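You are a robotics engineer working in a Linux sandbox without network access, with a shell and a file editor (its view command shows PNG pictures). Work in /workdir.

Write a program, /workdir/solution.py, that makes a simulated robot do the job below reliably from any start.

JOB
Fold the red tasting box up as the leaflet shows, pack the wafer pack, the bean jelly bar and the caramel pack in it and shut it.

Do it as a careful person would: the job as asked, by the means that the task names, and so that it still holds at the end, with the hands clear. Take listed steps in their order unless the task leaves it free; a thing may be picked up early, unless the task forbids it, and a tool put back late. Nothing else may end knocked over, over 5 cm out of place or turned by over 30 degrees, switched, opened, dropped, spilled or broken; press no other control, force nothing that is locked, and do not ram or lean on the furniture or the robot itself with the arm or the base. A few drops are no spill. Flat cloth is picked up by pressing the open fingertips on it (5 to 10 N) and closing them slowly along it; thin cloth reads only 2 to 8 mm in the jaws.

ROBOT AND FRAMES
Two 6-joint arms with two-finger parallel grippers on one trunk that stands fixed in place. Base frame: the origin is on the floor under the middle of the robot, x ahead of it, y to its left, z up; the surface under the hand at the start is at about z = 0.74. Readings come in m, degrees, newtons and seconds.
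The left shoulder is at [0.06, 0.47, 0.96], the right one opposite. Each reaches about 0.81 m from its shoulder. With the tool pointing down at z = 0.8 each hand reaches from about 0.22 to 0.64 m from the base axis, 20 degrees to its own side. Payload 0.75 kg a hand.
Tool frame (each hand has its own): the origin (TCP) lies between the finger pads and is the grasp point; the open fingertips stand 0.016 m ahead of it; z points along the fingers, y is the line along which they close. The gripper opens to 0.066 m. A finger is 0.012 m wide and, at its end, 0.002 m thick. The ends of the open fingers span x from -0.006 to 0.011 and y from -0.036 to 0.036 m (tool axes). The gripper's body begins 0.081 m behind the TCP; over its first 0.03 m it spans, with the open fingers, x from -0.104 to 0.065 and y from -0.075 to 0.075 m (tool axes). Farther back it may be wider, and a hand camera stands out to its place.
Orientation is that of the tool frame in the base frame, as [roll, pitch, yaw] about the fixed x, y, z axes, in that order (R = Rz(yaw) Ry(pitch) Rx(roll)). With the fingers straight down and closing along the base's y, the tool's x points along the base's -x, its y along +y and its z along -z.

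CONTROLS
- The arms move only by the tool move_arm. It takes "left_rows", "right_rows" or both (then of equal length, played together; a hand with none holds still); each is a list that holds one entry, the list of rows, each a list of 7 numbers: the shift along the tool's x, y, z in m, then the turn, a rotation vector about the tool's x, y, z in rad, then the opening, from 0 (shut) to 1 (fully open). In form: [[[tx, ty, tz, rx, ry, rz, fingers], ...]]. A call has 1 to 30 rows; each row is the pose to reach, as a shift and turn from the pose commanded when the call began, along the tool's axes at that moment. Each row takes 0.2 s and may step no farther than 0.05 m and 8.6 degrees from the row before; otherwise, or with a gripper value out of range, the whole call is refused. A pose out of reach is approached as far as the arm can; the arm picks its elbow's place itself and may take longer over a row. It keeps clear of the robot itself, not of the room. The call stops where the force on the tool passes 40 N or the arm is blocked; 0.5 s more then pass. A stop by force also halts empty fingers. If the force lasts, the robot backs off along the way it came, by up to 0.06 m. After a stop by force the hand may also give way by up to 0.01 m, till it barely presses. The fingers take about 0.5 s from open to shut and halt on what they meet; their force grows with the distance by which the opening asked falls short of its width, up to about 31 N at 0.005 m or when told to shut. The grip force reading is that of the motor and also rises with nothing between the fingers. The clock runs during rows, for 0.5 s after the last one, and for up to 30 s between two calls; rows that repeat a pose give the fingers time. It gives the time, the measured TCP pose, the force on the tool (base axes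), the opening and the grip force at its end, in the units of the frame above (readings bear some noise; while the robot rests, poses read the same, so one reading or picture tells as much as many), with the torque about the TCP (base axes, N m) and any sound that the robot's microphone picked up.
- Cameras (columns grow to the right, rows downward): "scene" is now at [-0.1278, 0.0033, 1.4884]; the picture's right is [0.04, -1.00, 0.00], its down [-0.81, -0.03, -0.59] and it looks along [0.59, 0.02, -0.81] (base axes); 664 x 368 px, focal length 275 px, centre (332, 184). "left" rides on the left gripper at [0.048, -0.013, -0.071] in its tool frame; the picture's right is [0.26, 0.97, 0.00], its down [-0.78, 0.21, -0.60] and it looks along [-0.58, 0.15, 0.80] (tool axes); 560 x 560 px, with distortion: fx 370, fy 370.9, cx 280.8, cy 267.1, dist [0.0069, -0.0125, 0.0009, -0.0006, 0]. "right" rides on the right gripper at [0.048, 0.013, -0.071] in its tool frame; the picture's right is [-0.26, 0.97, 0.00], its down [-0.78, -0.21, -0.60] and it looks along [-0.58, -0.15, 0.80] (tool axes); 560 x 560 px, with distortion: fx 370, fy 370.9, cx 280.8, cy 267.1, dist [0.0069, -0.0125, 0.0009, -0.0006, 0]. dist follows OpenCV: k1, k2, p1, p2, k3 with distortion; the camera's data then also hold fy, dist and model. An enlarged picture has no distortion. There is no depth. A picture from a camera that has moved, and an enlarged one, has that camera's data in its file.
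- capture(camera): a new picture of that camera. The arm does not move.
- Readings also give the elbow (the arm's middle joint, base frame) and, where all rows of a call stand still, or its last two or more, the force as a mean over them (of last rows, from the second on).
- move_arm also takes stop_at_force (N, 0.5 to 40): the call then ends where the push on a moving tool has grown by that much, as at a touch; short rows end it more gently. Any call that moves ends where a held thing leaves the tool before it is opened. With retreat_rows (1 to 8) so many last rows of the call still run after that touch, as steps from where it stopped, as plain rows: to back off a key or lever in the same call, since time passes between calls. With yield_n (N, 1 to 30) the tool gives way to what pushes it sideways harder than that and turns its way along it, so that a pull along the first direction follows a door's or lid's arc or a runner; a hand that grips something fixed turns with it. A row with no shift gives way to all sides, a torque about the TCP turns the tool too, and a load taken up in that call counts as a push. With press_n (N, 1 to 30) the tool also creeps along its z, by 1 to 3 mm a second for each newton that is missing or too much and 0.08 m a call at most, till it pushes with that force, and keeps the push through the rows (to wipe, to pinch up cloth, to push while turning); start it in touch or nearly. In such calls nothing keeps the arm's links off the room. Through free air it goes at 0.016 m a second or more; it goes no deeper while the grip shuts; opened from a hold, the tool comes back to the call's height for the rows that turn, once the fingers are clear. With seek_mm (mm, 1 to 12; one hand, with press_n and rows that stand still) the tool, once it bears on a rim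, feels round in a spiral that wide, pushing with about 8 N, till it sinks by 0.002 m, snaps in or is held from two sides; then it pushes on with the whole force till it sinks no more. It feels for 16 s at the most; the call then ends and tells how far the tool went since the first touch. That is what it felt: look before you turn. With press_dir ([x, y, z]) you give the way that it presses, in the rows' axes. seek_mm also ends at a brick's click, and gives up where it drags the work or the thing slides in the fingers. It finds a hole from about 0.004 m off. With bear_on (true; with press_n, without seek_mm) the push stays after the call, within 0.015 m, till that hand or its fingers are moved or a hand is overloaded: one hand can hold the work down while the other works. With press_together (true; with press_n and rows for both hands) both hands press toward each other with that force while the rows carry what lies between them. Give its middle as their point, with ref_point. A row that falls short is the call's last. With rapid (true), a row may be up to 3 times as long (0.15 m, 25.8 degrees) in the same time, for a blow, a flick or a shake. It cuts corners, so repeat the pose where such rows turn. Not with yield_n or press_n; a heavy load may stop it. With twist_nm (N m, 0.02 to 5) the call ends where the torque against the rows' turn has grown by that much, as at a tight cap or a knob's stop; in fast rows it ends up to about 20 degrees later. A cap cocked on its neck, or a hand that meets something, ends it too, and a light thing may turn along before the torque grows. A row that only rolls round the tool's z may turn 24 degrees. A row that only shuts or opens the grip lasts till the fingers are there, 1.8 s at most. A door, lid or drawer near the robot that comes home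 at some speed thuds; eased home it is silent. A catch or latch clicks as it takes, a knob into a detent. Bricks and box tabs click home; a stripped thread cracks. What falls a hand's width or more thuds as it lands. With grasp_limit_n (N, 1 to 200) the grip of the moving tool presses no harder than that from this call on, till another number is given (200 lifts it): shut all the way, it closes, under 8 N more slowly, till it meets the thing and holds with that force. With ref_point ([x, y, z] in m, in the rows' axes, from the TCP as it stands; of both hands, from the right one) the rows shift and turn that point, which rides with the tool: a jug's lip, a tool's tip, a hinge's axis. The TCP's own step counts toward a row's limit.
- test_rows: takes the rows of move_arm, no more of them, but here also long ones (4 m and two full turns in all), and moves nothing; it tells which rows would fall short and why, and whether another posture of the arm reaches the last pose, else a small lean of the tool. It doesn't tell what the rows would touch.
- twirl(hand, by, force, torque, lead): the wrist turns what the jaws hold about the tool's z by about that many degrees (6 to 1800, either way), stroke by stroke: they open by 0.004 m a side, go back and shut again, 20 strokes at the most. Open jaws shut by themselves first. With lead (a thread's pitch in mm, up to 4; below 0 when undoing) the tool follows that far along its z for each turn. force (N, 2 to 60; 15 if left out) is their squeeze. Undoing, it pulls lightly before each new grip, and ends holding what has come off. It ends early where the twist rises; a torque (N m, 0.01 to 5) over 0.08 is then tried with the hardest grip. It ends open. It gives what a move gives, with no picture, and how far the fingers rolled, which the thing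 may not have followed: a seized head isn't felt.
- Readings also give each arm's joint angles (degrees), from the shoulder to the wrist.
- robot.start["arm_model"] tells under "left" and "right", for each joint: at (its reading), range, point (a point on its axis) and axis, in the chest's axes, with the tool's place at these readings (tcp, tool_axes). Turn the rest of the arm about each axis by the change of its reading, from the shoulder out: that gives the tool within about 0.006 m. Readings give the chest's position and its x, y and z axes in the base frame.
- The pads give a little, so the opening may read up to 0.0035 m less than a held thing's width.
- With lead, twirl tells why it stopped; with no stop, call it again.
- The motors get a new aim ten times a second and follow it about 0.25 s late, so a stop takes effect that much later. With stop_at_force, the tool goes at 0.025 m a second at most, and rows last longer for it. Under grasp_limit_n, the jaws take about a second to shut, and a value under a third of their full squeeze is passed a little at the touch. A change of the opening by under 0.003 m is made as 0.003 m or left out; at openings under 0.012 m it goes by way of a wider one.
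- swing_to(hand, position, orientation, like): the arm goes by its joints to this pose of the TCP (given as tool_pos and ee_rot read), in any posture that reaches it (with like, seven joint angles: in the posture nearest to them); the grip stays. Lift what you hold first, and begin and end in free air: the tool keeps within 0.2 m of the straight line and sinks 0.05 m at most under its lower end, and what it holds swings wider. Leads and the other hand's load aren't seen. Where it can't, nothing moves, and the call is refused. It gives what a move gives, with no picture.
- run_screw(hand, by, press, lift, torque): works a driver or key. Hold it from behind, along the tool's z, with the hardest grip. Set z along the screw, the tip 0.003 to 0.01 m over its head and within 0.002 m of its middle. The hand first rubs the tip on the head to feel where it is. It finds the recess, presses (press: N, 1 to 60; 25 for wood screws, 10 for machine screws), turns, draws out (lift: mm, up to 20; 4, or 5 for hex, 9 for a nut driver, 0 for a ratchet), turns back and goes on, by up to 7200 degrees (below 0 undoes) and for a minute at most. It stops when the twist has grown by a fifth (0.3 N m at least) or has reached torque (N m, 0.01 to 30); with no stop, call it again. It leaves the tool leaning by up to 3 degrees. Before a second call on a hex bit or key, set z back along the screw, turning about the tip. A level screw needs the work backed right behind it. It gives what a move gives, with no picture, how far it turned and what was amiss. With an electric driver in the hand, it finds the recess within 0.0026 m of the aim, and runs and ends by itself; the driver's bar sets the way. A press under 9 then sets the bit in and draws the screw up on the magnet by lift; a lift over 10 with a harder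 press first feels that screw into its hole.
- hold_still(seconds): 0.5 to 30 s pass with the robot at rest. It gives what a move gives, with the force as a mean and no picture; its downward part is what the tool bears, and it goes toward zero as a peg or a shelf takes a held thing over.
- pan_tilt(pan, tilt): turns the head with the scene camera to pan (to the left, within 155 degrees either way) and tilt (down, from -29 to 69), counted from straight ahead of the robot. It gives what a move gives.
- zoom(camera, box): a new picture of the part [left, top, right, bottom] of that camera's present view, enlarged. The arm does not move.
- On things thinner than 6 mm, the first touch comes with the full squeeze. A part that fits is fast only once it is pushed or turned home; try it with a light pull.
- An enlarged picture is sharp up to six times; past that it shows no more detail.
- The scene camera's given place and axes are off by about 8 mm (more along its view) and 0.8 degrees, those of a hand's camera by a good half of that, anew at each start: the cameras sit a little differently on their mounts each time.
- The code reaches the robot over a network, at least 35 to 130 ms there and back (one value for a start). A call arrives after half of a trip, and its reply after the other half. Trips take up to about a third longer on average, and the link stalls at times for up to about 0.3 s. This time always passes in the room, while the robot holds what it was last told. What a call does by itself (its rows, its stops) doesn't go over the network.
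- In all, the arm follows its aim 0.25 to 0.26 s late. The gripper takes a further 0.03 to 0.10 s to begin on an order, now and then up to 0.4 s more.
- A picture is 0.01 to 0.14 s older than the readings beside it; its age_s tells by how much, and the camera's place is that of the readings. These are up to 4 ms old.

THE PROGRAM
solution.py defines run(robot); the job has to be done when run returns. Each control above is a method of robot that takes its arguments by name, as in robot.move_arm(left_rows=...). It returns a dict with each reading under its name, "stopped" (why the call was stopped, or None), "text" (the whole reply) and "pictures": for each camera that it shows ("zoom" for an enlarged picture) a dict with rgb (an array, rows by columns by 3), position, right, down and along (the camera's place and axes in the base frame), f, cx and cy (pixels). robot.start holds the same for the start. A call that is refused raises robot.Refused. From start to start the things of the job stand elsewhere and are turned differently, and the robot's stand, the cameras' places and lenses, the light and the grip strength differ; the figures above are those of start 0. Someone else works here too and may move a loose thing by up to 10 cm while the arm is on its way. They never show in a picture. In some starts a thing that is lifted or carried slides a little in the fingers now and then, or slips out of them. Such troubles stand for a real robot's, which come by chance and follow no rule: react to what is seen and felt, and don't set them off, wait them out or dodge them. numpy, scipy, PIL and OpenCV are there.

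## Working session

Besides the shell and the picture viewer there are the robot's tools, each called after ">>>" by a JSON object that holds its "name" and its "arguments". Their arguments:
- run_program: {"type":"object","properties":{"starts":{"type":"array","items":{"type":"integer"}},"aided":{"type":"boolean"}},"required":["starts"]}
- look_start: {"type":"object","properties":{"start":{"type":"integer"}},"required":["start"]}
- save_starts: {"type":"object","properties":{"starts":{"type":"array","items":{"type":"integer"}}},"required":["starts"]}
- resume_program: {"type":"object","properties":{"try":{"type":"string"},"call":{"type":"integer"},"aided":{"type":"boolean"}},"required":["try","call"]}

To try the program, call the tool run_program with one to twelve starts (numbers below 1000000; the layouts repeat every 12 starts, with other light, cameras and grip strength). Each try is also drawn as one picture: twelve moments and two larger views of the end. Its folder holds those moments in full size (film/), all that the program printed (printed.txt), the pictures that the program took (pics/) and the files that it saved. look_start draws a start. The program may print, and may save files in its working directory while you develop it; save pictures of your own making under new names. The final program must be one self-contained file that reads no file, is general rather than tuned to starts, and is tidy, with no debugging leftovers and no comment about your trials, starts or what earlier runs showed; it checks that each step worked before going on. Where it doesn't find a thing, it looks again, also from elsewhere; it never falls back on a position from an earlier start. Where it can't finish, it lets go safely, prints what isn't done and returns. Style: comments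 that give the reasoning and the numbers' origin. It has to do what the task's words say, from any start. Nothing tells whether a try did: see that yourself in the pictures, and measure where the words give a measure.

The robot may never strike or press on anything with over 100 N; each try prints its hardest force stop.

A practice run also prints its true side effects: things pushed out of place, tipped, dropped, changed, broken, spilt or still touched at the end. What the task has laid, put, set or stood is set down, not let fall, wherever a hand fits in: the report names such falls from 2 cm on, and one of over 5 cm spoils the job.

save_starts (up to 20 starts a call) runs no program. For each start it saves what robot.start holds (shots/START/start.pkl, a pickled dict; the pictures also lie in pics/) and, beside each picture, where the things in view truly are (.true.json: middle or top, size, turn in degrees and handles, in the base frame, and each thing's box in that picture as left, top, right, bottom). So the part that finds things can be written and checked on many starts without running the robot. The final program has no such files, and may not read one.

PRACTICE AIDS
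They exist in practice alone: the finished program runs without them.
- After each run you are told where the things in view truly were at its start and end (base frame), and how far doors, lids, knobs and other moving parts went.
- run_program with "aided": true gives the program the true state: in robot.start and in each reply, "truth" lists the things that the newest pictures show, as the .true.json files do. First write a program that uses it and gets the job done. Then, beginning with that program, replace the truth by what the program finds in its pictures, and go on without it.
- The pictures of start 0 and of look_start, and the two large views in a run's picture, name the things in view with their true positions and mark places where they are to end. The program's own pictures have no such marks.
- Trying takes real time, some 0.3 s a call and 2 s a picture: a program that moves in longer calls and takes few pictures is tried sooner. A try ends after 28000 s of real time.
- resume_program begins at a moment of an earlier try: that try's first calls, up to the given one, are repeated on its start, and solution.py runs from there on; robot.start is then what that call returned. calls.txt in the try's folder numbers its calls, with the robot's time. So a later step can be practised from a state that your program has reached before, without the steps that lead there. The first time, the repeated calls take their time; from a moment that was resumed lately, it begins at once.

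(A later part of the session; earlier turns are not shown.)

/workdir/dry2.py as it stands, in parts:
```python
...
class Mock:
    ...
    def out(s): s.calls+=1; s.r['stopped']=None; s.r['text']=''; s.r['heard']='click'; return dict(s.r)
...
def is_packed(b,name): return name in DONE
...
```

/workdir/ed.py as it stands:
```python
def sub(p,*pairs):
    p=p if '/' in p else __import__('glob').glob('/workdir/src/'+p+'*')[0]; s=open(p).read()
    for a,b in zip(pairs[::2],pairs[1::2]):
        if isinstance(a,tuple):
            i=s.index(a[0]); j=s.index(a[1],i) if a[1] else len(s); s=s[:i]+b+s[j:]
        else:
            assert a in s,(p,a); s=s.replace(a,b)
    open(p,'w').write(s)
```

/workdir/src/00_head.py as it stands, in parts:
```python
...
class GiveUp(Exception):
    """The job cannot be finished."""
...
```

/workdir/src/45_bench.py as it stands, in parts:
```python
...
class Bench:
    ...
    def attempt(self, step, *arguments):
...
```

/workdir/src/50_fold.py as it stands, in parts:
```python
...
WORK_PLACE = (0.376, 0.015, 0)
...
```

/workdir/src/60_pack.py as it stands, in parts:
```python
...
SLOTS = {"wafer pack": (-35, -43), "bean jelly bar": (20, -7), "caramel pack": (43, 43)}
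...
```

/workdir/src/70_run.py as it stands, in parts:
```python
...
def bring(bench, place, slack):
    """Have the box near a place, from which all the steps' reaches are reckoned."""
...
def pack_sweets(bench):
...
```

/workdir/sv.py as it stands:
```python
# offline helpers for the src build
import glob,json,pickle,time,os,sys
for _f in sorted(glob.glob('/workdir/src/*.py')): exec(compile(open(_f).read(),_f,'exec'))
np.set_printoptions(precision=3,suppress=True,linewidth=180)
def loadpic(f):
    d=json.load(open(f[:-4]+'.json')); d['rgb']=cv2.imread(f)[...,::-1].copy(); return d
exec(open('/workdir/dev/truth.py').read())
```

```bash
cd /workdir && python3 - <<'E'
from ed import sub
sub('00',"from collections import Counter\n","")
sub('45',"self.fumbles = Counter()","self.fallen = set()     # the packs that have slipped and may lie anyhow")
sub('60',"bench.fumbles[name] > 0","name in bench.fallen","bench.fumbles[name] = 0","bench.fallen.discard(name)","bench.fumbles[name] += 1","bench.fallen.add(name)")
sub('70',("def pack_sweets","def shut_lid"),'''def pack_sweets(bench):
    # The second round finds all in place, unless one pack has pushed another out.
    for name in 2 * list(SLOTS):
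        # A pack that has fallen in is taken up again and set down, if four tries can get at it.
        for tries in range(10):
            if is_packed(bench, name) and (name not in bench.fallen or tries > 4):
                break
            bring(bench, WORK_PLACE, 0.03)
            bench.attempt(put_in, name)
        else:
            raise GiveUp(f"packing the {name} has not worked")
        bench.fallen.discard(name)


''')
E
for s in 0 7; do python3 dry2.py $s | tail -2; done; ./mk2
```

```text
The box is folded, packed and shut.
calls 335 rows 1672
The box is folded, packed and shut.
calls 336 rows 1683
1990 lines
```

>>> {"name": "run_program", "arguments": {"starts": [207,206,213,214,215,216,217,218,220,221,223,224], "aided": true}}

```text
start 207: the program ran to its end; ended at 1058 s after 549 calls; force stops 0; side effects: none; picture: runs/063_start207/film.png
truly, at the start (base frame, m): red tasting box middle [0.426, 0.019, 0.741], turned 23.0 degrees; wafer pack middle [0.552, -0.27, 0.75], turned 4.0 degrees; red tasting box inside top [0.426, 0.021, 0.743], turned 23.0 degrees; bean jelly bar middle [0.394, -0.242, 0.75], turned -25.0 degrees; caramel pack middle [0.487, 0.396, 0.749], turned -10.0 degrees; red tasting box lid middle [0.347, 0.21, 0.741], turned to -0.0 degrees (shut 90.0, open 0.0); red tasting box left lid wing middle [0.248, 0.173, 0.741], turned to 0.0 degrees (shut 90.0, open 0.0); red tasting box left front ear middle [0.36, -0.125, 0.741], turned to -0.0 degrees (shut 90.0, open 0.0); red tasting box back wall middle [0.386, 0.117, 0.741], turned to -0.0 degrees (shut 90.0, open 0.0); red tasting box left back ear middle [0.279, 0.072, 0.741], turned to 0.0 degrees (shut 90.0, open 0.0); red tasting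 box left side middle [0.319, -0.025, 0.741], turned to 0.0 degrees (shut 90.0, open 0.0); red tasting box lid flap middle [0.31, 0.3, 0.741], turned to 0.0 degrees (shut 90.0, open 0.0); red tasting box right lid wing middle [0.443, 0.254, 0.741], turned to 0.0 degrees (shut 90.0, open 0.0); red tasting box front wall middle [0.467, -0.079, 0.741], turned to -0.0 degrees (shut 90.0, open 0.0); red tasting box wall top middle [0.478, -0.105, 0.741], turned to -0.0 degrees (shut 90.0, open 0.0); red tasting box right back ear middle [0.493, 0.161, 0.741], turned to 0.0 degrees (shut 90.0, open 0.0)
truly, at the end (base frame, m): red tasting box middle [0.386, 0.013, 0.741], turned 1.0 degrees; wafer pack middle [0.331, 0.016, 0.753], turned 88.0 degrees; red tasting box inside top [0.386, 0.015, 0.743], turned 1.0 degrees; bean jelly bar middle [0.382, 0.012, 0.753], turned 91.0 degrees; caramel pack middle [0.43, 0.015, 0.752], turned -89.0 degrees; short divider middle [0.307, -0.47, 0.762], turned -90.0 degrees; short divider middle [0.343, -0.47, 0.762], turned -90.0 degrees; short divider middle [0.379, -0.47, 0.762], turned -90.0 degrees; short divider stand middle [0.343, -0.47, 0.748], turned -90.0 degrees; clear cover middle [0.52, -0.47, 0.775], turned -90.0 degrees; long divider middle [0.317, -0.76, 0.762], turned -90.0 degrees; long divider middle [0.353, -0.76, 0.762], turned -90.0 degrees; long divider stand middle [0.335, -0.76, 0.748], turned -90.0 degrees; wooden gift tray middle [0.5, -0.76, 0.757], turned -90.0 degrees; red tasting box wall top middle [0.387, -0.066, 0.791], turned to 79.6 degrees (shut 90.0, open 0.0)
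truly, parts that move: red tasting box lid turns from 90 (shut) to 0 (open) degrees: -0 at the start, -4.7 to 95 on the way, 94.9 at the end; red tasting box left lid wing turns from 90 (shut) to 0 (open) degrees: 0 at the start, -0.6 to 157.6 on the way, 89.6 at the end; red tasting box left front ear turns from 90 (shut) to 0 (open) degrees: -0 at the start, -32 to 146.6 on the way, 89.6 at the end; red tasting box back wall turns from 90 (shut) to 0 (open) degrees: -0 at the start, -2.2 to 90.5 on the way, 87.6 at the end; red tasting box left back ear turns from 90 (shut) to 0 (open) degrees: 0 at the start, -32 to 147.7 on the way, 89.4 at the end; red tasting box left side turns from 90 (shut) to 0 (open) degrees: 0 at the start, 0 to 147.6 on the way, 89.8 at the end; red tasting box lid flap turns from 90 (shut) to 0 (open) degrees: 0 at the start, -10.8 to 127.3 on the way, 84.8 at the end; red tasting box right lid wing turns from 90 (shut) to 0 (open) degrees: 0 at the start, 0 to 151.6 on the way, 89.5 at the end
put_in: the caramel pack has been moved; looking again
put_in: the caramel pack is not square in the fingers; looking again
The box is folded, packed and shut.
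extra: {'shift': 5, 'put_in': 5}

start 206: the program ran to its end; ended at 895 s after 402 calls; force stops 1, the hardest at 40 N; side effects: taster front is still touched; taster inner is still touched; picture: runs/063_start206/film.png
truly, at the start (base frame, m): red tasting box middle [0.452, 0.098, 0.741], turned 0.0 degrees; wafer pack middle [0.537, -0.266, 0.75], turned 5.0 degrees; red tasting box inside top [0.452, 0.1, 0.743], turned 0.0 degrees; bean jelly bar middle [0.379, -0.227, 0.75], turned -17.0 degrees; caramel pack middle [0.451, 0.53, 0.749], turned 34.0 degrees; red tasting box left front ear middle [0.336, -0.009, 0.741], turned to -0.0 degrees (shut 90.0, open 0.0); red tasting box left back ear middle [0.336, 0.204, 0.741], turned to 0.0 degrees (shut 90.0, open 0.0); red tasting box left side middle [0.336, 0.098, 0.741], turned to 0.0 degrees (shut 90.0, open 0.0); red tasting box back wall middle [0.452, 0.205, 0.741], turned to -0.0 degrees (shut 90.0, open 0.0); red tasting box left lid wing middle [0.346, 0.309, 0.741], turned to 0.0 degrees (shut 90.0, open 0.0); red tasting box inner wall middle [0.452, -0.063, 0.741], turned to 0.0 degrees (shut 90.0, open 0.0); red tasting box wall top middle [0.452, -0.036, 0.741], turned to -0.0 degrees (shut 90.0, open 0.0); red tasting box front wall middle [0.452, -0.008, 0.741], turned to -0.0 degrees (shut 90.0, open 0.0); red tasting box lid middle [0.451, 0.306, 0.741], turned to 0.0 degrees (shut 90.0, open 0.0); red tasting box right back ear middle [0.568, 0.204, 0.741], turned to 0.0 degrees (shut 90.0, open 0.0); red tasting box right side middle [0.568, 0.099, 0.741], turned to 0.0 degrees (shut 90.0, open 0.0)
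truly, at the end (base frame, m): red tasting box middle [0.303, -0.388, 0.942], turned 0.0 degrees; wafer pack middle [0.537, -0.266, 0.75], turned 5.0 degrees; red tasting box inside top [0.303, -0.386, 0.943], turned 0.0 degrees; caramel pack middle [0.451, 0.53, 0.749], turned 34.0 degrees; red tasting box front wall middle [0.304, -0.456, 0.995], turned to 88.8 degrees (shut 90.0, open 0.0); red tasting box inner wall middle [0.304, -0.444, 0.994], turned to 98.7 degrees (shut 90.0, open 0.0); red tasting box wall top middle [0.305, -0.444, 1.018], turned to 68.6 degrees (shut 90.0, open 0.0); red tasting box left side middle [0.212, -0.38, 0.967], turned to 89.5 degrees (shut 90.0, open 0.0); red tasting box right side middle [0.395, -0.379, 0.964], turned to 89.7 degrees (shut 90.0, open 0.0); red tasting box left back ear middle [0.238, -0.305, 0.937], turned to 84.3 degrees (shut 90.0, open 0.0); red tasting box right back ear middle [0.367, -0.304, 0.935], turned to 84.8 degrees (shut 90.0, open 0.0); red tasting box back wall middle [0.302, -0.29, 0.903], turned to -1.7 degrees (shut 90.0, open 0.0); short divider middle [0.307, -0.47, 0.762], turned -90.0 degrees; short divider middle [0.343, -0.47, 0.762], turned -90.0 degrees; short divider middle [0.379, -0.47, 0.762], turned -90.0 degrees; short divider stand middle [0.343, -0.47, 0.748], turned -90.0 degrees
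truly, parts that move: red tasting box left front ear turns from 90 (shut) to 0 (open) degrees: -0 at the start, -33.5 to 144.9 on the way, 89.5 at the end; red tasting box left back ear turns from 90 (shut) to 0 (open) degrees: 0 at the start, -33.5 to 147.5 on the way, 84.3 at the end; red tasting box left side turns from 90 (shut) to 0 (open) degrees: 0 at the start, 0 to 148 on the way, 89.5 at the end; red tasting box back wall turns from 90 (shut) to 0 (open) degrees: -0 at the start, -1.7 to 0.9 on the way, -1.7 at the end; red tasting box left lid wing turns from 90 (shut) to 0 (open) degrees: 0 at the start, 0 to 0.2 on the way, 0.2 at the end; red tasting box inner wall turns from 90 (shut) to 0 (open) degrees: 0 at the start, 0 to 111.2 on the way, 98.7 at the end; red tasting box wall top turns from 90 (shut) to 0 (open) degrees: -0 at the start, -0.1 to 97.1 on the way, 68.6 at the end; red tasting box front wall turns from 90 (shut) to 0 (open) degrees: -0 at the start, -0.1 to 90.5 on the way, 88.8 at the end
roll_front: stopped in row 2 (left hand): the force on the tool passed its limit at 40 N (the readings are from after the stop); the commanded pose is now the measured one; looking again
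shift: the left hand cannot reach [ 0.33 -0.18  0.89]; looking again
shift: the left hand cannot reach [ 0.33 -0.19  0.89]; looking again
shift: the left hand cannot reach [ 0.33 -0.19  0.89]; looking again
shift: the left hand cannot reach [ 0.33 -0.2   0.89]; looking again
Stopped: the box cannot be brought into reach. Not done: front wall, lid and back wall, packing, shutting.
extra: {'shift': 9, 'fold_side': 8}

start 213: the program ran to its end; ended at 842 s after 476 calls; force stops 5, the hardest at 40 N; side effects: none; picture: runs/063_start213/film.png
truly, at the start (base frame, m): red tasting box middle [0.445, -0.009, 0.741], turned -15.0 degrees; wafer pack middle [0.523, -0.274, 0.75], turned 7.0 degrees; red tasting box inside top [0.445, -0.007, 0.743], turned -15.0 degrees; bean jelly bar middle [0.37, -0.279, 0.75], turned -1.0 degrees; caramel pack middle [0.372, 0.453, 0.749], turned -5.0 degrees; red tasting box left back ear middle [0.361, 0.124, 0.741], turned to 0.0 degrees (shut 90.0, open 0.0); red tasting box left side middle [0.333, 0.022, 0.741], turned to 0.0 degrees (shut 90.0, open 0.0); red tasting box left lid wing middle [0.398, 0.222, 0.741], turned to 0.0 degrees (shut 90.0, open 0.0); red tasting box back wall middle [0.473, 0.094, 0.741], turned to -0.0 degrees (shut 90.0, open 0.0); red tasting box inner wall middle [0.402, -0.165, 0.741], turned to 0.0 degrees (shut 90.0, open 0.0); red tasting box lid middle [0.5, 0.191, 0.741], turned to 0.0 degrees (shut 90.0, open 0.0); red tasting box wall top middle [0.409, -0.138, 0.741], turned to -0.0 degrees (shut 90.0, open 0.0); red tasting box left front ear middle [0.304, -0.082, 0.741], turned to -0.0 degrees (shut 90.0, open 0.0); red tasting box front wall middle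 [0.416, -0.111, 0.741], turned to -0.0 degrees (shut 90.0, open 0.0); red tasting box right front ear middle [0.528, -0.143, 0.741], turned to -0.0 degrees (shut 90.0, open 0.0); red tasting box lid flap middle [0.525, 0.284, 0.741], turned to 0.0 degrees (shut 90.0, open 0.0)
truly, at the end (base frame, m): red tasting box middle [0.383, 0.042, 0.742], turned 2.0 degrees; wafer pack middle [0.523, -0.274, 0.75], turned 7.0 degrees; red tasting box inside top [0.383, 0.043, 0.743], turned 2.0 degrees; bean jelly bar middle [0.37, -0.279, 0.75], turned -1.0 degrees; caramel pack middle [0.372, 0.453, 0.749], turned -5.0 degrees; short divider middle [0.307, -0.47, 0.762], turned -90.0 degrees; short divider middle [0.343, -0.47, 0.762], turned -90.0 degrees; short divider middle [0.379, -0.47, 0.762], turned -90.0 degrees; short divider stand middle [0.343, -0.47, 0.748], turned -90.0 degrees; red tasting box lid flap middle [0.375, 0.345, 0.742], turned to 0.2 degrees (shut 90.0, open 0.0); clear cover middle [0.52, -0.47, 0.775], turned -90.0 degrees; red tasting box left lid wing middle [0.272, 0.249, 0.742], turned to 0.2 degrees (shut 90.0, open 0.0); red tasting box lid middle [0.378, 0.249, 0.741], turned to 0.0 degrees (shut 90.0, open 0.0); red tasting box right lid wing middle [0.484, 0.255, 0.742], turned to 0.1 degrees (shut 90.0, open 0.0); long divider middle [0.317, -0.76, 0.762], turned -90.0 degrees; long divider middle [0.353, -0.76, 0.762], turned -90.0 degrees
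truly, parts that move: red tasting box left back ear turns from 90 (shut) to 0 (open) degrees: 0 at the start, -27.9 to 146.8 on the way, 85.1 at the end; red tasting box left side turns from 90 (shut) to 0 (open) degrees: 0 at the start, 0 to 146.7 on the way, 88.1 at the end; red tasting box left lid wing turns from 90 (shut) to 0 (open) degrees: 0 at the start, 0 to 0.2 on the way, 0.2 at the end; red tasting box back wall turns from 90 (shut) to 0 (open) degrees: -0 at the start, -0.4 to 0.3 on the way, -0 at the end; red tasting box inner wall turns from 90 (shut) to 0 (open) degrees: 0 at the start, 0 to 18 on the way, 6.7 at the end; red tasting box lid turns from 90 (shut) to 0 (open) degrees: 0 at the start, -0.2 to 0.1 on the way, 0 at the end; red tasting box wall top turns from 90 (shut) to 0 (open) degrees: -0 at the start, -0.1 to 109.6 on the way, 63.5 at the end; red tasting box left front ear turns from 90 (shut) to 0 (open) degrees: -0 at the start, -27.9 to 145.4 on the way, 86.1 at the end
roll_front: stopped in row 13 (right hand): the force on the tool passed its limit at 40 N (the readings are from after the stop); the commanded pose is now the measured one; looking again
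roll_front: stopped in row 13 (right hand): the force on the tool passed its limit at 40 N (the readings are from after the stop); the commanded pose is now the measured one; looking again
roll_front: stopped in row 13 (right hand): the force on the tool passed its limit at 40 N (the readings are from after the stop); the commanded pose is now the measured one; looking again
roll_front: stopped in row 13 (right hand): the force on the tool passed its limit at 40 N (the readings are from after the stop); the commanded pose is now the measured one; looking again
roll_front: stopped in row 13 (right hand): the force on the tool passed its limit at 40 N (the readings are from after the stop); the commanded pose is now the measured one; looking again
Stopped: locking the front wall has not worked. Not done: front wall, lid and back wall, packing, shutting.
extra: {'shift': 10, 'fold_side': 7, 'roll_front': 5}

start 214: the program ran to its end; ended at 1011 s after 537 calls; force stops 0; side effects: none; picture: runs/063_start214/film.png
truly, at the start (base frame, m): red tasting box middle [0.43, 0.036, 0.741], turned 25.0 degrees; wafer pack middle [0.533, -0.28, 0.75], turned -17.0 degrees; red tasting box inside top [0.429, 0.037, 0.743], turned 25.0 degrees; bean jelly bar middle [0.342, -0.262, 0.75], turned -19.0 degrees; caramel pack middle [0.52, 0.376, 0.749], turned 20.0 degrees; red tasting box back wall middle [0.384, 0.132, 0.741], turned to -0.0 degrees (shut 90.0, open 0.0); red tasting box lid middle [0.341, 0.223, 0.741], turned to -0.0 degrees (shut 90.0, open 0.0); red tasting box right lid wing middle [0.436, 0.271, 0.741], turned to 0.0 degrees (shut 90.0, open 0.0); red tasting box right back ear middle [0.489, 0.181, 0.741], turned to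 0.0 degrees (shut 90.0, open 0.0); red tasting box left lid wing middle [0.244, 0.18, 0.741], turned to 0.0 degrees (shut 90.0, open 0.0); red tasting box left back ear middle [0.28, 0.081, 0.741], turned to 0.0 degrees (shut 90.0, open 0.0); red tasting box lid flap middle [0.3, 0.31, 0.741], turned to 0.0 degrees (shut 90.0, open 0.0); red tasting box left front ear middle [0.371, -0.111, 0.741], turned to -0.0 degrees (shut 90.0, open 0.0); red tasting box right side middle [0.535, 0.085, 0.741], turned to 0.0 degrees (shut 90.0, open 0.0); red tasting box left side middle [0.325, -0.014, 0.741], turned to 0.0 degrees (shut 90.0, open 0.0); red tasting box inner wall middle [0.499, -0.111, 0.741], turned to -0.0 degrees (shut 90.0, open 0.0)
truly, at the end (base frame, m): red tasting box middle [0.382, 0.007, 0.741], turned 1.0 degrees; red tasting box inside top [0.382, 0.008, 0.743], turned 1.0 degrees; bean jelly bar middle [0.374, 0.007, 0.753], turned 94.0 degrees; short divider middle [0.307, -0.47, 0.762], turned -90.0 degrees; short divider middle [0.343, -0.47, 0.762], turned -90.0 degrees; short divider middle [0.379, -0.47, 0.762], turned -90.0 degrees; short divider stand middle [0.343, -0.47, 0.748], turned -90.0 degrees; clear cover middle [0.52, -0.47, 0.775], turned -90.0 degrees; long divider middle [0.317, -0.76, 0.762], turned -90.0 degrees; long divider middle [0.353, -0.76, 0.762], turned -90.0 degrees; long divider stand middle [0.335, -0.76, 0.748], turned -90.0 degrees; red tasting box wall top middle [0.383, -0.072, 0.791], turned to 78.9 degrees (shut 90.0, open 0.0); wooden gift tray middle [0.5, -0.76, 0.757], turned -90.0 degrees; red tasting box left front ear middle [0.32, -0.073, 0.766], turned to 89.6 degrees (shut 90.0, open 0.0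)
truly, parts that move: red tasting box back wall turns from 90 (shut) to 0 (open) degrees: -0 at the start, -2.4 to 90.5 on the way, 87.6 at the end; red tasting box lid turns from 90 (shut) to 0 (open) degrees: -0 at the start, -3.9 to 94.9 on the way, 94.9 at the end; red tasting box right lid wing turns from 90 (shut) to 0 (open) degrees: 0 at the start, 0 to 150.2 on the way, 89.4 at the end; red tasting box right back ear turns from 90 (shut) to 0 (open) degrees: 0 at the start, -32.4 to 145.9 on the way, 89.4 at the end; red tasting box left lid wing turns from 90 (shut) to 0 (open) degrees: 0 at the start, -0.3 to 153.1 on the way, 89.3 at the end; red tasting box left back ear turns from 90 (shut) to 0 (open) degrees: 0 at the start, -37.4 to 146.5 on the way, 89.4 at the end; red tasting box lid flap turns from 90 (shut) to 0 (open) degrees: 0 at the start, -15.9 to 127.1 on the way, 84.9 at the end; red tasting box left front ear turns from 90 (shut) to 0 (open) degrees: -0 at the start, -37.4 to 146.5 on the way, 89.6 at the end
The box is folded, packed and shut.
extra: {'shift': 5, 'fold_side': 7}

start 215: the program ran to its end; ended at 987 s after 500 calls; force stops 0; side effects: none; picture: runs/063_start215/film.png
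truly, at the start (base frame, m): red tasting box middle [0.374, 0.034, 0.741], turned 0.0 degrees; wafer pack middle [0.477, -0.251, 0.75], turned -28.0 degrees; red tasting box inside top [0.374, 0.035, 0.743], turned 0.0 degrees; bean jelly bar middle [0.335, -0.228, 0.75], turned -2.0 degrees; caramel pack middle [0.374, 0.477, 0.749], turned 28.0 degrees; red tasting box back wall middle [0.375, 0.14, 0.741], turned to -0.0 degrees (shut 90.0, open 0.0); red tasting box left back ear middle [0.259, 0.14, 0.741], turned to 0.0 degrees (shut 90.0, open 0.0); red tasting box left side middle [0.258, 0.034, 0.741], turned to 0.0 degrees (shut 90.0, open 0.0); red tasting box lid middle [0.376, 0.241, 0.741], turned to 0.0 degrees (shut 90.0, open 0.0); red tasting box left lid wing middle [0.27, 0.245, 0.741], turned to 0.0 degrees (shut 90.0, open 0.0); red tasting box inner wall middle [0.373, -0.128, 0.741], turned to 0.0 degrees (shut 90.0, open 0.0); red tasting box wall top middle [0.373, -0.101, 0.741], turned to -0.0 degrees (shut 90.0, open 0.0); red tasting box front wall middle [0.374, -0.073, 0.741], turned to -0.0 degrees (shut 90.0, open 0.0); red tasting box left front ear middle [0.258, -0.073, 0.741], turned to -0.0 degrees (shut 90.0, open 0.0); red tasting box right back ear middle [0.491, 0.138, 0.741], turned to 0.0 degrees (shut 90.0, open 0.0); red tasting box right lid wing middle [0.482, 0.243, 0.741], turned to 0.0 degrees (shut 90.0, open 0.0)
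truly, at the end (base frame, m): red tasting box middle [0.377, 0.015, 0.741], turned 2.0 degrees; wafer pack middle [0.318, 0.018, 0.753], turned 90.0 degrees; red tasting box inside top [0.377, 0.017, 0.743], turned 2.0 degrees; bean jelly bar middle [0.372, 0.019, 0.753], turned 91.0 degrees; short divider middle [0.307, -0.47, 0.762], turned -90.0 degrees; short divider middle [0.343, -0.47, 0.762], turned -90.0 degrees; short divider middle [0.379, -0.47, 0.762], turned -90.0 degrees; short divider stand middle [0.343, -0.47, 0.748], turned -90.0 degrees; clear cover middle [0.52, -0.47, 0.775], turned -90.0 degrees; long divider middle [0.317, -0.76, 0.762], turned -90.0 degrees; long divider middle [0.353, -0.76, 0.762], turned -90.0 degrees; long divider stand middle [0.335, -0.76, 0.748], turned -90.0 degrees; red tasting box wall top middle [0.38, -0.063, 0.791], turned to 84.9 degrees (shut 90.0, open 0.0); red tasting box left back ear middle [0.311, 0.092, 0.766], turned to 89.4 degrees (shut 90.0, open 0.0); red tasting box left front ear middle [0.317, -0.065, 0.766], turned to 89.6 degrees (shut 90.0, open 0.0); wooden gift tray middle [0.5, -0.76, 0.757], turned -90.0 degrees
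truly, parts that move: red tasting box back wall turns from 90 (shut) to 0 (open) degrees: -0 at the start, -2 to 90.5 on the way, 87.6 at the end; red tasting box left back ear turns from 90 (shut) to 0 (open) degrees: 0 at the start, -43.6 to 146.3 on the way, 89.4 at the end; red tasting box left side turns from 90 (shut) to 0 (open) degrees: 0 at the start, 0 to 150.4 on the way, 89.9 at the end; red tasting box lid turns from 90 (shut) to 0 (open) degrees: 0 at the start, -1.9 to 95 on the way, 94.9 at the end; red tasting box left lid wing turns from 90 (shut) to 0 (open) degrees: 0 at the start, 0 to 156.7 on the way, 89.5 at the end; red tasting box inner wall turns from 90 (shut) to 0 (open) degrees: 0 at the start, 0 to 111.1 on the way, 94.2 at the end; red tasting box wall top turns from 90 (shut) to 0 (open) degrees: -0 at the start, -0.1 to 97.5 on the way, 84.9 at the end; red tasting box front wall turns from 90 (shut) to 0 (open) degrees: -0 at the start, -0.1 to 90.5 on the way, 89.4 at the end
The box is folded, packed and shut.
extra: {}

start 216: the program ran to its end; ended at 1035 s after 527 calls; force stops 0; side effects: none; picture: runs/063_start216/film.png
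truly, at the start (base frame, m): red tasting box middle [0.473, -0.003, 0.741], turned 2.0 degrees; wafer pack middle [0.492, -0.274, 0.75], turned -8.0 degrees; red tasting box inside top [0.473, -0.001, 0.743], turned 2.0 degrees; bean jelly bar middle [0.348, -0.263, 0.75], turned 17.0 degrees; caramel pack middle [0.549, 0.433, 0.749], turned -29.0 degrees; red tasting box left front ear middle [0.36, -0.114, 0.741], turned to -0.0 degrees (shut 90.0, open 0.0); red tasting box inner wall middle [0.478, -0.165, 0.741], turned to 0.0 degrees (shut 90.0, open 0.0); red tasting box wall top middle [0.477, -0.137, 0.741], turned to -0.0 degrees (shut 90.0, open 0.0); red tasting box front wall middle [0.476, -0.109, 0.741], turned to -0.0 degrees (shut 90.0, open 0.0); red tasting box left side middle [0.356, -0.007, 0.741], turned to 0.0 degrees (shut 90.0, open 0.0); red tasting box left back ear middle [0.353, 0.099, 0.741], turned to 0.0 degrees (shut 90.0, open 0.0); red tasting box right front ear middle [0.592, -0.107, 0.741], turned to -0.0 degrees (shut 90.0, open 0.0); red tasting box left lid wing middle [0.36, 0.204, 0.741], turned to 0.0 degrees (shut 90.0, open 0.0); short divider middle [0.379, -0.47, 0.762], turned -90.0 degrees; short divider middle [0.343, -0.47, 0.762], turned -90.0 degrees; short divider middle [0.307, -0.47, 0.762], turned -90.0 degrees
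truly, at the end (base frame, m): red tasting box middle [0.378, -0.002, 0.741], turned 2.0 degrees; short divider middle [0.307, -0.47, 0.762], turned -90.0 degrees; short divider middle [0.343, -0.47, 0.762], turned -90.0 degrees; short divider middle [0.379, -0.47, 0.762], turned -90.0 degrees; short divider stand middle [0.343, -0.47, 0.748], turned -90.0 degrees; clear cover middle [0.52, -0.47, 0.775], turned -90.0 degrees; long divider middle [0.317, -0.76, 0.762], turned -90.0 degrees; long divider middle [0.353, -0.76, 0.762], turned -90.0 degrees; long divider stand middle [0.335, -0.76, 0.748], turned -90.0 degrees; red tasting box wall top middle [0.381, -0.081, 0.791], turned to 80.2 degrees (shut 90.0, open 0.0); red tasting box front wall middle [0.381, -0.084, 0.766], turned to 89.5 degrees (shut 90.0, open 0.0); wooden gift tray middle [0.5, -0.76, 0.757], turned -90.0 degrees; red tasting box inner wall middle [0.381, -0.077, 0.768], turned to 98.9 degrees (shut 90.0, open 0.0)
truly, parts that move: red tasting box left front ear turns from 90 (shut) to 0 (open) degrees: -0 at the start, -32.8 to 147.1 on the way, 89.6 at the end; red tasting box inner wall turns from 90 (shut) to 0 (open) degrees: 0 at the start, 0 to 111.2 on the way, 98.9 at the end; red tasting box wall top turns from 90 (shut) to 0 (open) degrees: -0 at the start, -0.1 to 97.5 on the way, 80.2 at the end; red tasting box front wall turns from 90 (shut) to 0 (open) degrees: -0 at the start, -0 to 90.5 on the way, 89.5 at the end; red tasting box left side turns from 90 (shut) to 0 (open) degrees: 0 at the start, 0 to 147.8 on the way, 89.7 at the end; red tasting box left back ear turns from 90 (shut) to 0 (open) degrees: 0 at the start, -32.7 to 147.1 on the way, 89.5 at the end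; red tasting box right front ear turns from 90 (shut) to 0 (open) degrees: -0 at the start, -27.9 to 146.4 on the way, 89.6 at the end; red tasting box left lid wing turns from 90 (shut) to 0 (open) degrees: 0 at the start, 0 to 157.4 on the way, 89.2 at the end
The box is folded, packed and shut.
extra: {'shift': 6}

start 217: the program ran to its end; ended at 996 s after 527 calls; force stops 0; side effects: none; picture: runs/063_start217/film.png
truly, at the start (base frame, m): red tasting box middle [0.407, -0.027, 0.741], turned -1.0 degrees; wafer pack middle [0.614, -0.233, 0.75], turned -3.0 degrees; red tasting box inside top [0.407, -0.025, 0.743], turned -1.0 degrees; bean jelly bar middle [0.329, -0.254, 0.75], turned -39.0 degrees; caramel pack middle [0.553, 0.384, 0.749], turned 27.0 degrees; red tasting box lid middle [0.41, 0.18, 0.741], turned to 0.0 degrees (shut 90.0, open 0.0); red tasting box back wall middle [0.408, 0.079, 0.741], turned to -0.0 degrees (shut 90.0, open 0.0); red tasting box left lid wing middle [0.304, 0.185, 0.741], turned to 0.0 degrees (shut 90.0, open 0.0); red tasting box left back ear middle [0.292, 0.08, 0.741], turned to 0.0 degrees (shut 90.0, open 0.0); red tasting box right lid wing middle [0.516, 0.182, 0.741], turned to 0.0 degrees (shut 90.0, open 0.0); red tasting box lid flap middle [0.411, 0.277, 0.741], turned to 0.0 degrees (shut 90.0, open 0.0); red tasting box right back ear middle [0.524, 0.077, 0.741], turned to 0.0 degrees (shut 90.0, open 0.0); red tasting box left side middle [0.291, -0.026, 0.741], turned to 0.0 degrees (shut 90.0, open 0.0); red tasting box right side middle [0.523, -0.029, 0.741], turned to 0.0 degrees (shut 90.0, open 0.0); red tasting box left front ear middle [0.29, -0.133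, 0.741], turned to -0.0 degrees (shut 90.0, open 0.0); red tasting box front wall middle [0.406, -0.133, 0.741], turned to -0.0 degrees (shut 90.0, open 0.0)
truly, at the end (base frame, m): red tasting box middle [0.373, 0.007, 0.741], turned 1.0 degrees; red tasting box inside top [0.373, 0.009, 0.743], turned 1.0 degrees; bean jelly bar middle [0.372, 0.013, 0.753], turned 92.0 degrees; short divider middle [0.307, -0.47, 0.762], turned -90.0 degrees; short divider middle [0.343, -0.47, 0.762], turned -90.0 degrees; short divider middle [0.379, -0.47, 0.762], turned -90.0 degrees; short divider stand middle [0.343, -0.47, 0.748], turned -90.0 degrees; clear cover middle [0.52, -0.47, 0.775], turned -90.0 degrees; long divider middle [0.317, -0.76, 0.762], turned -90.0 degrees; long divider middle [0.353, -0.76, 0.762], turned -90.0 degrees; long divider stand middle [0.335, -0.76, 0.748], turned -90.0 degrees; red tasting box wall top middle [0.374, -0.071, 0.791], turned to 79.9 degrees (shut 90.0, open 0.0); red tasting box left front ear middle [0.312, -0.072, 0.766], turned to 89.6 degrees (shut 90.0, open 0.0); wooden gift tray middle [0.5, -0.76, 0.757], turned -90.0 degrees; red tasting box left back ear middle [0.309, 0.085, 0.766], turned to 89.4 degrees (shut 90.0, open 0.0)
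truly, parts that move: red tasting box lid turns from 90 (shut) to 0 (open) degrees: 0 at the start, -3.5 to 94.9 on the way, 94.9 at the end; red tasting box back wall turns from 90 (shut) to 0 (open) degrees: -0 at the start, -2.2 to 90.5 on the way, 87.6 at the end; red tasting box left lid wing turns from 90 (shut) to 0 (open) degrees: 0 at the start, -0.4 to 158.5 on the way, 89.4 at the end; red tasting box left back ear turns from 90 (shut) to 0 (open) degrees: 0 at the start, -35 to 146.8 on the way, 89.4 at the end; red tasting box right lid wing turns from 90 (shut) to 0 (open) degrees: 0 at the start, 0 to 151 on the way, 89.8 at the end; red tasting box lid flap turns from 90 (shut) to 0 (open) degrees: 0 at the start, -12.2 to 127.5 on the way, 84.9 at the end; red tasting box right back ear turns from 90 (shut) to 0 (open) degrees: 0 at the start, -34.6 to 146.4 on the way, 89.4 at the end; red tasting box left side turns from 90 (shut) to 0 (open) degrees: 0 at the start, 0 to 148.3 on the way, 89.9 at the end
The box is folded, packed and shut.
extra: {'fold_side': 7}

start 218: the program ran to its end; ended at 1038 s after 619 calls; force stops 5, the hardest at 54 N; side effects: gift cover was pushed out of place; picture: runs/063_start218/film.png
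truly, at the start (base frame, m): red tasting box middle [0.452, 0.098, 0.741], turned 0.0 degrees; wafer pack middle [0.537, -0.266, 0.75], turned 5.0 degrees; red tasting box inside top [0.452, 0.1, 0.743], turned 0.0 degrees; bean jelly bar middle [0.379, -0.227, 0.75], turned -17.0 degrees; caramel pack middle [0.451, 0.53, 0.749], turned 34.0 degrees; red tasting box left lid wing middle [0.346, 0.309, 0.741], turned to 0.0 degrees (shut 90.0, open 0.0); red tasting box left back ear middle [0.336, 0.204, 0.741], turned to 0.0 degrees (shut 90.0, open 0.0); red tasting box lid middle [0.451, 0.306, 0.741], turned to 0.0 degrees (shut 90.0, open 0.0); red tasting box back wall middle [0.452, 0.205, 0.741], turned to -0.0 degrees (shut 90.0, open 0.0); red tasting box lid flap middle [0.451, 0.402, 0.741], turned to 0.0 degrees (shut 90.0, open 0.0); red tasting box left side middle [0.336, 0.098, 0.741], turned to 0.0 degrees (shut 90.0, open 0.0); red tasting box right lid wing middle [0.557, 0.309, 0.741], turned to 0.0 degrees (shut 90.0, open 0.0); red tasting box right back ear middle [0.568, 0.204, 0.741], turned to 0.0 degrees (shut 90.0, open 0.0); red tasting box right side middle [0.568, 0.099, 0.741], turned to 0.0 degrees (shut 90.0, open 0.0); red tasting box left front ear middle [0.336, -0.009, 0.741], turned to -0.0 degrees (shut 90.0, open 0.0); red tasting box front wall middle [0.452, -0.008, 0.741], turned to -0.0 degrees (shut 90.0, open 0.0)
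truly, at the end (base frame, m): red tasting box middle [0.388, 0.018, 0.741], turned 2.0 degrees; wafer pack middle [0.493, -0.312, 0.75], turned 10.0 degrees; red tasting box inside top [0.388, 0.02, 0.743], turned 2.0 degrees; bean jelly bar middle [0.379, -0.227, 0.75], turned -17.0 degrees; caramel pack middle [0.451, 0.53, 0.749], turned 34.0 degrees; short divider middle [0.307, -0.47, 0.762], turned -90.0 degrees; short divider middle [0.343, -0.47, 0.762], turned -90.0 degrees; short divider middle [0.379, -0.47, 0.762], turned -90.0 degrees; short divider stand middle [0.343, -0.47, 0.748], turned -90.0 degrees; red tasting box lid flap middle [0.378, 0.249, 0.889], turned to 68.2 degrees (shut 90.0, open 0.0); red tasting box left lid wing middle [0.294, 0.183, 0.838], turned to 89.8 degrees (shut 90.0, open 0.0); red tasting box lid middle [0.381, 0.197, 0.821], turned to 0.0 degrees (shut 90.0, open 0.0); red tasting box right lid wing middle [0.467, 0.191, 0.838], turned to 92.9 degrees (shut 90.0, open 0.0); clear cover middle [0.606, -0.45, 0.775], turned -90.0 degrees; long divider middle [0.317, -0.76, 0.762], turned -90.0 degrees; long divider middle [0.353, -0.76, 0.762], turned -90.0 degrees
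truly, parts that move: red tasting box left lid wing turns from 90 (shut) to 0 (open) degrees: 0 at the start, -0.3 to 153.9 on the way, 89.8 at the end; red tasting box left back ear turns from 90 (shut) to 0 (open) degrees: 0 at the start, -37.4 to 146.8 on the way, 87 at the end; red tasting box lid turns from 90 (shut) to 0 (open) degrees: 0 at the start, -5.1 to 4.4 on the way, 0 at the end; red tasting box back wall turns from 90 (shut) to 0 (open) degrees: -0 at the start, -2 to 48.9 on the way, 39.5 at the end; red tasting box lid flap turns from 90 (shut) to 0 (open) degrees: 0 at the start, -10.9 to 127.1 on the way, 68.2 at the end; red tasting box left side turns from 90 (shut) to 0 (open) degrees: 0 at the start, 0 to 148.9 on the way, 89.7 at the end; red tasting box right lid wing turns from 90 (shut) to 0 (open) degrees: 0 at the start, 0 to 155.6 on the way, 92.9 at the end; red tasting box right back ear turns from 90 (shut) to 0 (open) degrees: 0 at the start, -32.1 to 146 on the way, 86.4 at the end
put_in: the wafer pack has been moved; looking again
put_in: the wafer pack has been moved; looking again
put_in: the wafer pack has been moved; looking again
put_in: the wafer pack has been moved; looking again
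put_in: the wafer pack has been moved; looking again
put_in: stopped in row 1 (right hand): the force on the tool passed its limit at 46 N (the readings are from after the stop); the commanded pose is now the measured one; looking again
put_in: stopped in row 1 (right hand): the force on the tool passed its limit at 53 N (the readings are from after the stop); the commanded pose is now the measured one; looking again
put_in: stopped in row 1 (right hand): the force on the tool passed its limit at 40 N (the readings are from after the stop); the commanded pose is now the measured one; looking again
put_in: stopped in row 1 (right hand): the force on the tool passed its limit at 54 N (the readings are from after the stop); the commanded pose is now the measured one; looking again
put_in: stopped in row 1 (right hand): the force on the tool passed its limit at 51 N (the readings are from after the stop); the commanded pose is now the measured one; looking again
Stopped: packing the wafer pack has not worked. Not done: packing, shutting.
extra: {'shift': 5, 'fold_side': 8, 'put_in': 10}

start 220: the program ran to its end; ended at 968 s after 511 calls; force stops 0; side effects: none; picture: runs/063_start220/film.png
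truly, at the start (base frame, m): red tasting box middle [0.427, 0.09, 0.741], turned 20.0 degrees; wafer pack middle [0.466, -0.214, 0.75], turned 3.0 degrees; red tasting box inside top [0.426, 0.092, 0.743], turned 20.0 degrees; bean jelly bar middle [0.321, -0.263, 0.75], turned 3.0 degrees; caramel pack middle [0.577, 0.488, 0.749], turned 0.0 degrees; red tasting box left back ear middle [0.282, 0.15, 0.741], turned to 0.0 degrees (shut 90.0, open 0.0); red tasting box left front ear middle [0.354, -0.05, 0.741], turned to -0.0 degrees (shut 90.0, open 0.0); red tasting box back wall middle [0.391, 0.19, 0.741], turned to -0.0 degrees (shut 90.0, open 0.0); red tasting box left lid wing middle [0.256, 0.252, 0.741], turned to 0.0 degrees (shut 90.0, open 0.0); red tasting box left side middle [0.318, 0.051, 0.741], turned to 0.0 degrees (shut 90.0, open 0.0); red tasting box lid middle [0.357, 0.285, 0.741], turned to 0.0 degrees (shut 90.0, open 0.0); red tasting box front wall middle [0.463, -0.01, 0.741], turned to -0.0 degrees (shut 90.0, open 0.0); red tasting box right back ear middle [0.5, 0.229, 0.741], turned to 0.0 degrees (shut 90.0, open 0.0); red tasting box wall top middle [0.472, -0.036, 0.741], turned to -0.0 degrees (shut 90.0, open 0.0); red tasting box inner wall middle [0.482, -0.062, 0.741], turned to 0.0 degrees (shut 90.0, open 0.0); red tasting box lid flap middle [0.324, 0.376, 0.741], turned to 0.0 degrees (shut 90.0, open 0.0)
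truly, at the end (base frame, m): red tasting box middle [0.38, 0.016, 0.741], turned -1.0 degrees; bean jelly bar middle [0.38, 0.021, 0.753], turned 88.0 degrees; short divider middle [0.307, -0.47, 0.762], turned -90.0 degrees; short divider middle [0.343, -0.47, 0.762], turned -90.0 degrees; short divider middle [0.379, -0.47, 0.762], turned -90.0 degrees; short divider stand middle [0.343, -0.47, 0.748], turned -90.0 degrees; clear cover middle [0.52, -0.47, 0.775], turned -90.0 degrees; long divider middle [0.317, -0.76, 0.762], turned -90.0 degrees; long divider middle [0.353, -0.76, 0.762], turned -90.0 degrees; long divider stand middle [0.335, -0.76, 0.748], turned -90.0 degrees; red tasting box left back ear middle [0.316, 0.096, 0.766], turned to 89.4 degrees (shut 90.0, open 0.0); red tasting box back wall middle [0.381, 0.099, 0.766], turned to 87.6 degrees (shut 90.0, open 0.0); wooden gift tray middle [0.5, -0.76, 0.757], turned -90.0 degrees
truly, parts that move: red tasting box left back ear turns from 90 (shut) to 0 (open) degrees: 0 at the start, -49.2 to 146.8 on the way, 89.4 at the end; red tasting box left front ear turns from 90 (shut) to 0 (open) degrees: -0 at the start, -49.2 to 144.9 on the way, 89.6 at the end; red tasting box back wall turns from 90 (shut) to 0 (open) degrees: -0 at the start, -2 to 90.5 on the way, 87.6 at the end; red tasting box left lid wing turns from 90 (shut) to 0 (open) degrees: 0 at the start, -0.5 to 158.6 on the way, 89.3 at the end; red tasting box left side turns from 90 (shut) to 0 (open) degrees: 0 at the start, 0 to 151.9 on the way, 89.8 at the end; red tasting box lid turns from 90 (shut) to 0 (open) degrees: 0 at the start, -2.5 to 95 on the way, 94.9 at the end; red tasting box front wall turns from 90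 (shut) to 0 (open) degrees: -0 at the start, -0.1 to 90.6 on the way, 89.5 at the end; red tasting box right back ear turns from 90 (shut) to 0 (open) degrees: 0 at the start, -34.1 to 147.7 on the way, 89.4 at the end
The box is folded, packed and shut.
extra: {}

start 221: the program ran to its end; ended at 985 s after 511 calls; force stops 0; side effects: none; picture: runs/063_start221/film.png
truly, at the start (base frame, m): red tasting box middle [0.399, 0.015, 0.741], turned -6.0 degrees; wafer pack middle [0.604, -0.246, 0.75], turned 32.0 degrees; red tasting box inside top [0.399, 0.017, 0.743], turned -6.0 degrees; bean jelly bar middle [0.367, -0.227, 0.75], turned -24.0 degrees; caramel pack middle [0.348, 0.454, 0.749], turned -6.0 degrees; red tasting box inner wall middle [0.383, -0.146, 0.741], turned to 0.0 degrees (shut 90.0, open 0.0); red tasting box wall top middle [0.385, -0.118, 0.741], turned to -0.0 degrees (shut 90.0, open 0.0); red tasting box front wall middle [0.388, -0.091, 0.741], turned to -0.0 degrees (shut 90.0, open 0.0); red tasting box left front ear middle [0.273, -0.08, 0.741], turned to -0.0 degrees (shut 90.0, open 0.0); red tasting box lid middle [0.421, 0.221, 0.741], turned to 0.0 degrees (shut 90.0, open 0.0); red tasting box left lid wing middle [0.316, 0.235, 0.741], turned to 0.0 degrees (shut 90.0, open 0.0); red tasting box right front ear middle [0.504, -0.104, 0.741], turned to -0.0 degrees (shut 90.0, open 0.0); red tasting box back wall middle [0.41, 0.121, 0.741], turned to -0.0 degrees (shut 90.0, open 0.0); red tasting box left back ear middle [0.295, 0.132, 0.741], turned to 0.0 degrees (shut 90.0, open 0.0); red tasting box lid flap middle [0.431, 0.317, 0.741], turned to 0.0 degrees (shut 90.0, open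 0.0); red tasting box right lid wing middle [0.526, 0.213, 0.741], turned to 0.0 degrees (shut 90.0, open 0.0)
truly, at the end (base frame, m): red tasting box middle [0.377, 0.009, 0.741], turned 1.0 degrees; red tasting box inside top [0.377, 0.011, 0.743], turned 1.0 degrees; bean jelly bar middle [0.387, 0.02, 0.76], turned 96.0 degrees; short divider middle [0.307, -0.47, 0.762], turned -90.0 degrees; short divider middle [0.343, -0.47, 0.762], turned -90.0 degrees; short divider middle [0.379, -0.47, 0.762], turned -90.0 degrees; short divider stand middle [0.343, -0.47, 0.748], turned -90.0 degrees; clear cover middle [0.52, -0.47, 0.775], turned -90.0 degrees; long divider middle [0.317, -0.76, 0.762], turned -90.0 degrees; long divider middle [0.353, -0.76, 0.762], turned -90.0 degrees; long divider stand middle [0.335, -0.76, 0.748], turned -90.0 degrees; red tasting box wall top middle [0.379, -0.069, 0.791], turned to 82.3 degrees (shut 90.0, open 0.0); red tasting box left back ear middle [0.312, 0.086, 0.766], turned to 89.5 degrees (shut 90.0, open 0.0); wooden gift tray middle [0.5, -0.76, 0.757], turned -90.0 degrees; red tasting box left front ear middle [0.316, -0.07, 0.766], turned to 89.6 degrees (shut 90.0, open 0.0); red tasting box back wall middle [0.376, 0.091, 0.766], turned to 89.2 degrees (shut 90.0, open 0.0)
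truly, parts that move: red tasting box inner wall turns from 90 (shut) to 0 (open) degrees: 0 at the start, 0 to 108.8 on the way, 96.7 at the end; red tasting box wall top turns from 90 (shut) to 0 (open) degrees: -0 at the start, -0.1 to 97.3 on the way, 82.3 at the end; red tasting box front wall turns from 90 (shut) to 0 (open) degrees: -0 at the start, -0.1 to 90.5 on the way, 89.5 at the end; red tasting box left front ear turns from 90 (shut) to 0 (open) degrees: -0 at the start, -32 to 144.5 on the way, 89.6 at the end; red tasting box lid turns from 90 (shut) to 0 (open) degrees: 0 at the start, -3.5 to 93.3 on the way, 93.3 at the end; red tasting box left lid wing turns from 90 (shut) to 0 (open) degrees: 0 at the start, -0.1 to 158.2 on the way, 90.3 at the end; red tasting box right front ear turns from 90 (shut) to 0 (open) degrees: -0 at the start, -27.9 to 147.3 on the way, 89.6 at the end; red tasting box back wall turns from 90 (shut) to 0 (open) degrees: -0 at the start, -1.9 to 90.5 on the way, 89.2 at the end
The box is folded, packed and shut.
extra: {}

start 223: the program ran to its end; ended at 1007 s after 546 calls; force stops 2, the hardest at 40 N; side effects: none; picture: runs/063_start223/film.png
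truly, at the start (base frame, m): red tasting box middle [0.435, 0.021, 0.741], turned 18.0 degrees; wafer pack middle [0.709, -0.142, 0.75], turned 9.0 degrees; red tasting box inside top [0.434, 0.023, 0.743], turned 18.0 degrees; bean jelly bar middle [0.45, -0.267, 0.75], turned 6.0 degrees; caramel pack middle [0.437, 0.456, 0.749], turned 37.0 degrees; red tasting box left front ear middle [0.358, -0.117, 0.741], turned to -0.0 degrees (shut 90.0, open 0.0); red tasting box left side middle [0.324, -0.015, 0.741], turned to 0.0 degrees (shut 90.0, open 0.0); red tasting box front wall middle [0.468, -0.08, 0.741], turned to -0.0 degrees (shut 90.0, open 0.0); red tasting box wall top middle [0.476, -0.106, 0.741], turned to -0.0 degrees (shut 90.0, open 0.0); red tasting box inner wall middle [0.485, -0.132, 0.741], turned to -0.0 degrees (shut 90.0, open 0.0); red tasting box left back ear middle [0.291, 0.085, 0.741], turned to 0.0 degrees (shut 90.0, open 0.0); red tasting box back wall middle [0.401, 0.122, 0.741], turned to -0.0 degrees (shut 90.0, open 0.0); red tasting box left lid wing middle [0.268, 0.188, 0.741], turned to 0.0 degrees (shut 90.0, open 0.0); red tasting box lid middle [0.37, 0.218, 0.741], turned to -0.0 degrees (shut 90.0, open 0.0); red tasting box lid flap middle [0.34, 0.31, 0.741], turned to 0.0 degrees (shut 90.0, open 0.0); red tasting box right back ear middle [0.512, 0.158, 0.741], turned to 0.0 degrees (shut 90.0, open 0.0)
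truly, at the end (base frame, m): red tasting box middle [0.377, 0.007, 0.741], turned 1.0 degrees; red tasting box inside top [0.377, 0.009, 0.743], turned 1.0 degrees; bean jelly bar middle [0.375, 0.011, 0.753], turned 91.0 degrees; short divider middle [0.357, -0.47, 0.762], turned -90.0 degrees; short divider middle [0.393, -0.47, 0.762], turned -90.0 degrees; short divider stand middle [0.393, -0.47, 0.748], turned -90.0 degrees; short divider middle [0.429, -0.47, 0.762], turned -90.0 degrees; clear cover middle [0.57, -0.47, 0.775], turned -90.0 degrees; long divider middle [0.367, -0.76, 0.762], turned -90.0 degrees; long divider middle [0.403, -0.76, 0.762], turned -90.0 degrees; long divider stand middle [0.385, -0.76, 0.748], turned -90.0 degrees; red tasting box wall top middle [0.378, -0.072, 0.791], turned to 80.6 degrees (shut 90.0, open 0.0); red tasting box left front ear middle [0.315, -0.072, 0.766], turned to 89.6 degrees (shut 90.0, open 0.0)
truly, parts that move: red tasting box left front ear turns from 90 (shut) to 0 (open) degrees: -0 at the start, -43.5 to 146.9 on the way, 89.6 at the end; red tasting box left side turns from 90 (shut) to 0 (open) degrees: 0 at the start, 0 to 150.4 on the way, 89.7 at the end; red tasting box front wall turns from 90 (shut) to 0 (open) degrees: -0 at the start, -0.1 to 90.5 on the way, 89.5 at the end; red tasting box wall top turns from 90 (shut) to 0 (open) degrees: -0 at the start, -0.1 to 97.4 on the way, 80.6 at the end; red tasting box inner wall turns from 90 (shut) to 0 (open) degrees: -0 at the start, -0 to 110.7 on the way, 98.4 at the end; red tasting box left back ear turns from 90 (shut) to 0 (open) degrees: 0 at the start, -43.5 to 146.6 on the way, 89.5 at the end; red tasting box back wall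 turns from 90 (shut) to 0 (open) degrees: -0 at the start, -1.9 to 90.5 on the way, 88 at the end; red tasting box left lid wing turns from 90 (shut) to 0 (open) degrees: 0 at the start, 0 to 159.3 on the way, 90.2 at the end
put_in: stopped in row 1 (right hand): the force on the tool passed its limit at 40 N (the readings are from after the stop); the commanded pose is now the measured one; looking again
put_in: stopped in row 1 (right hand): the force on the tool passed its limit at 40 N (the readings are from after the stop); the commanded pose is now the measured one; looking again
The box is folded, packed and shut.
extra: {'put_in': 5}

start 224: the program ran to its end; ended at 1000 s after 536 calls; force stops 0; side effects: none; picture: runs/063_start224/film.png
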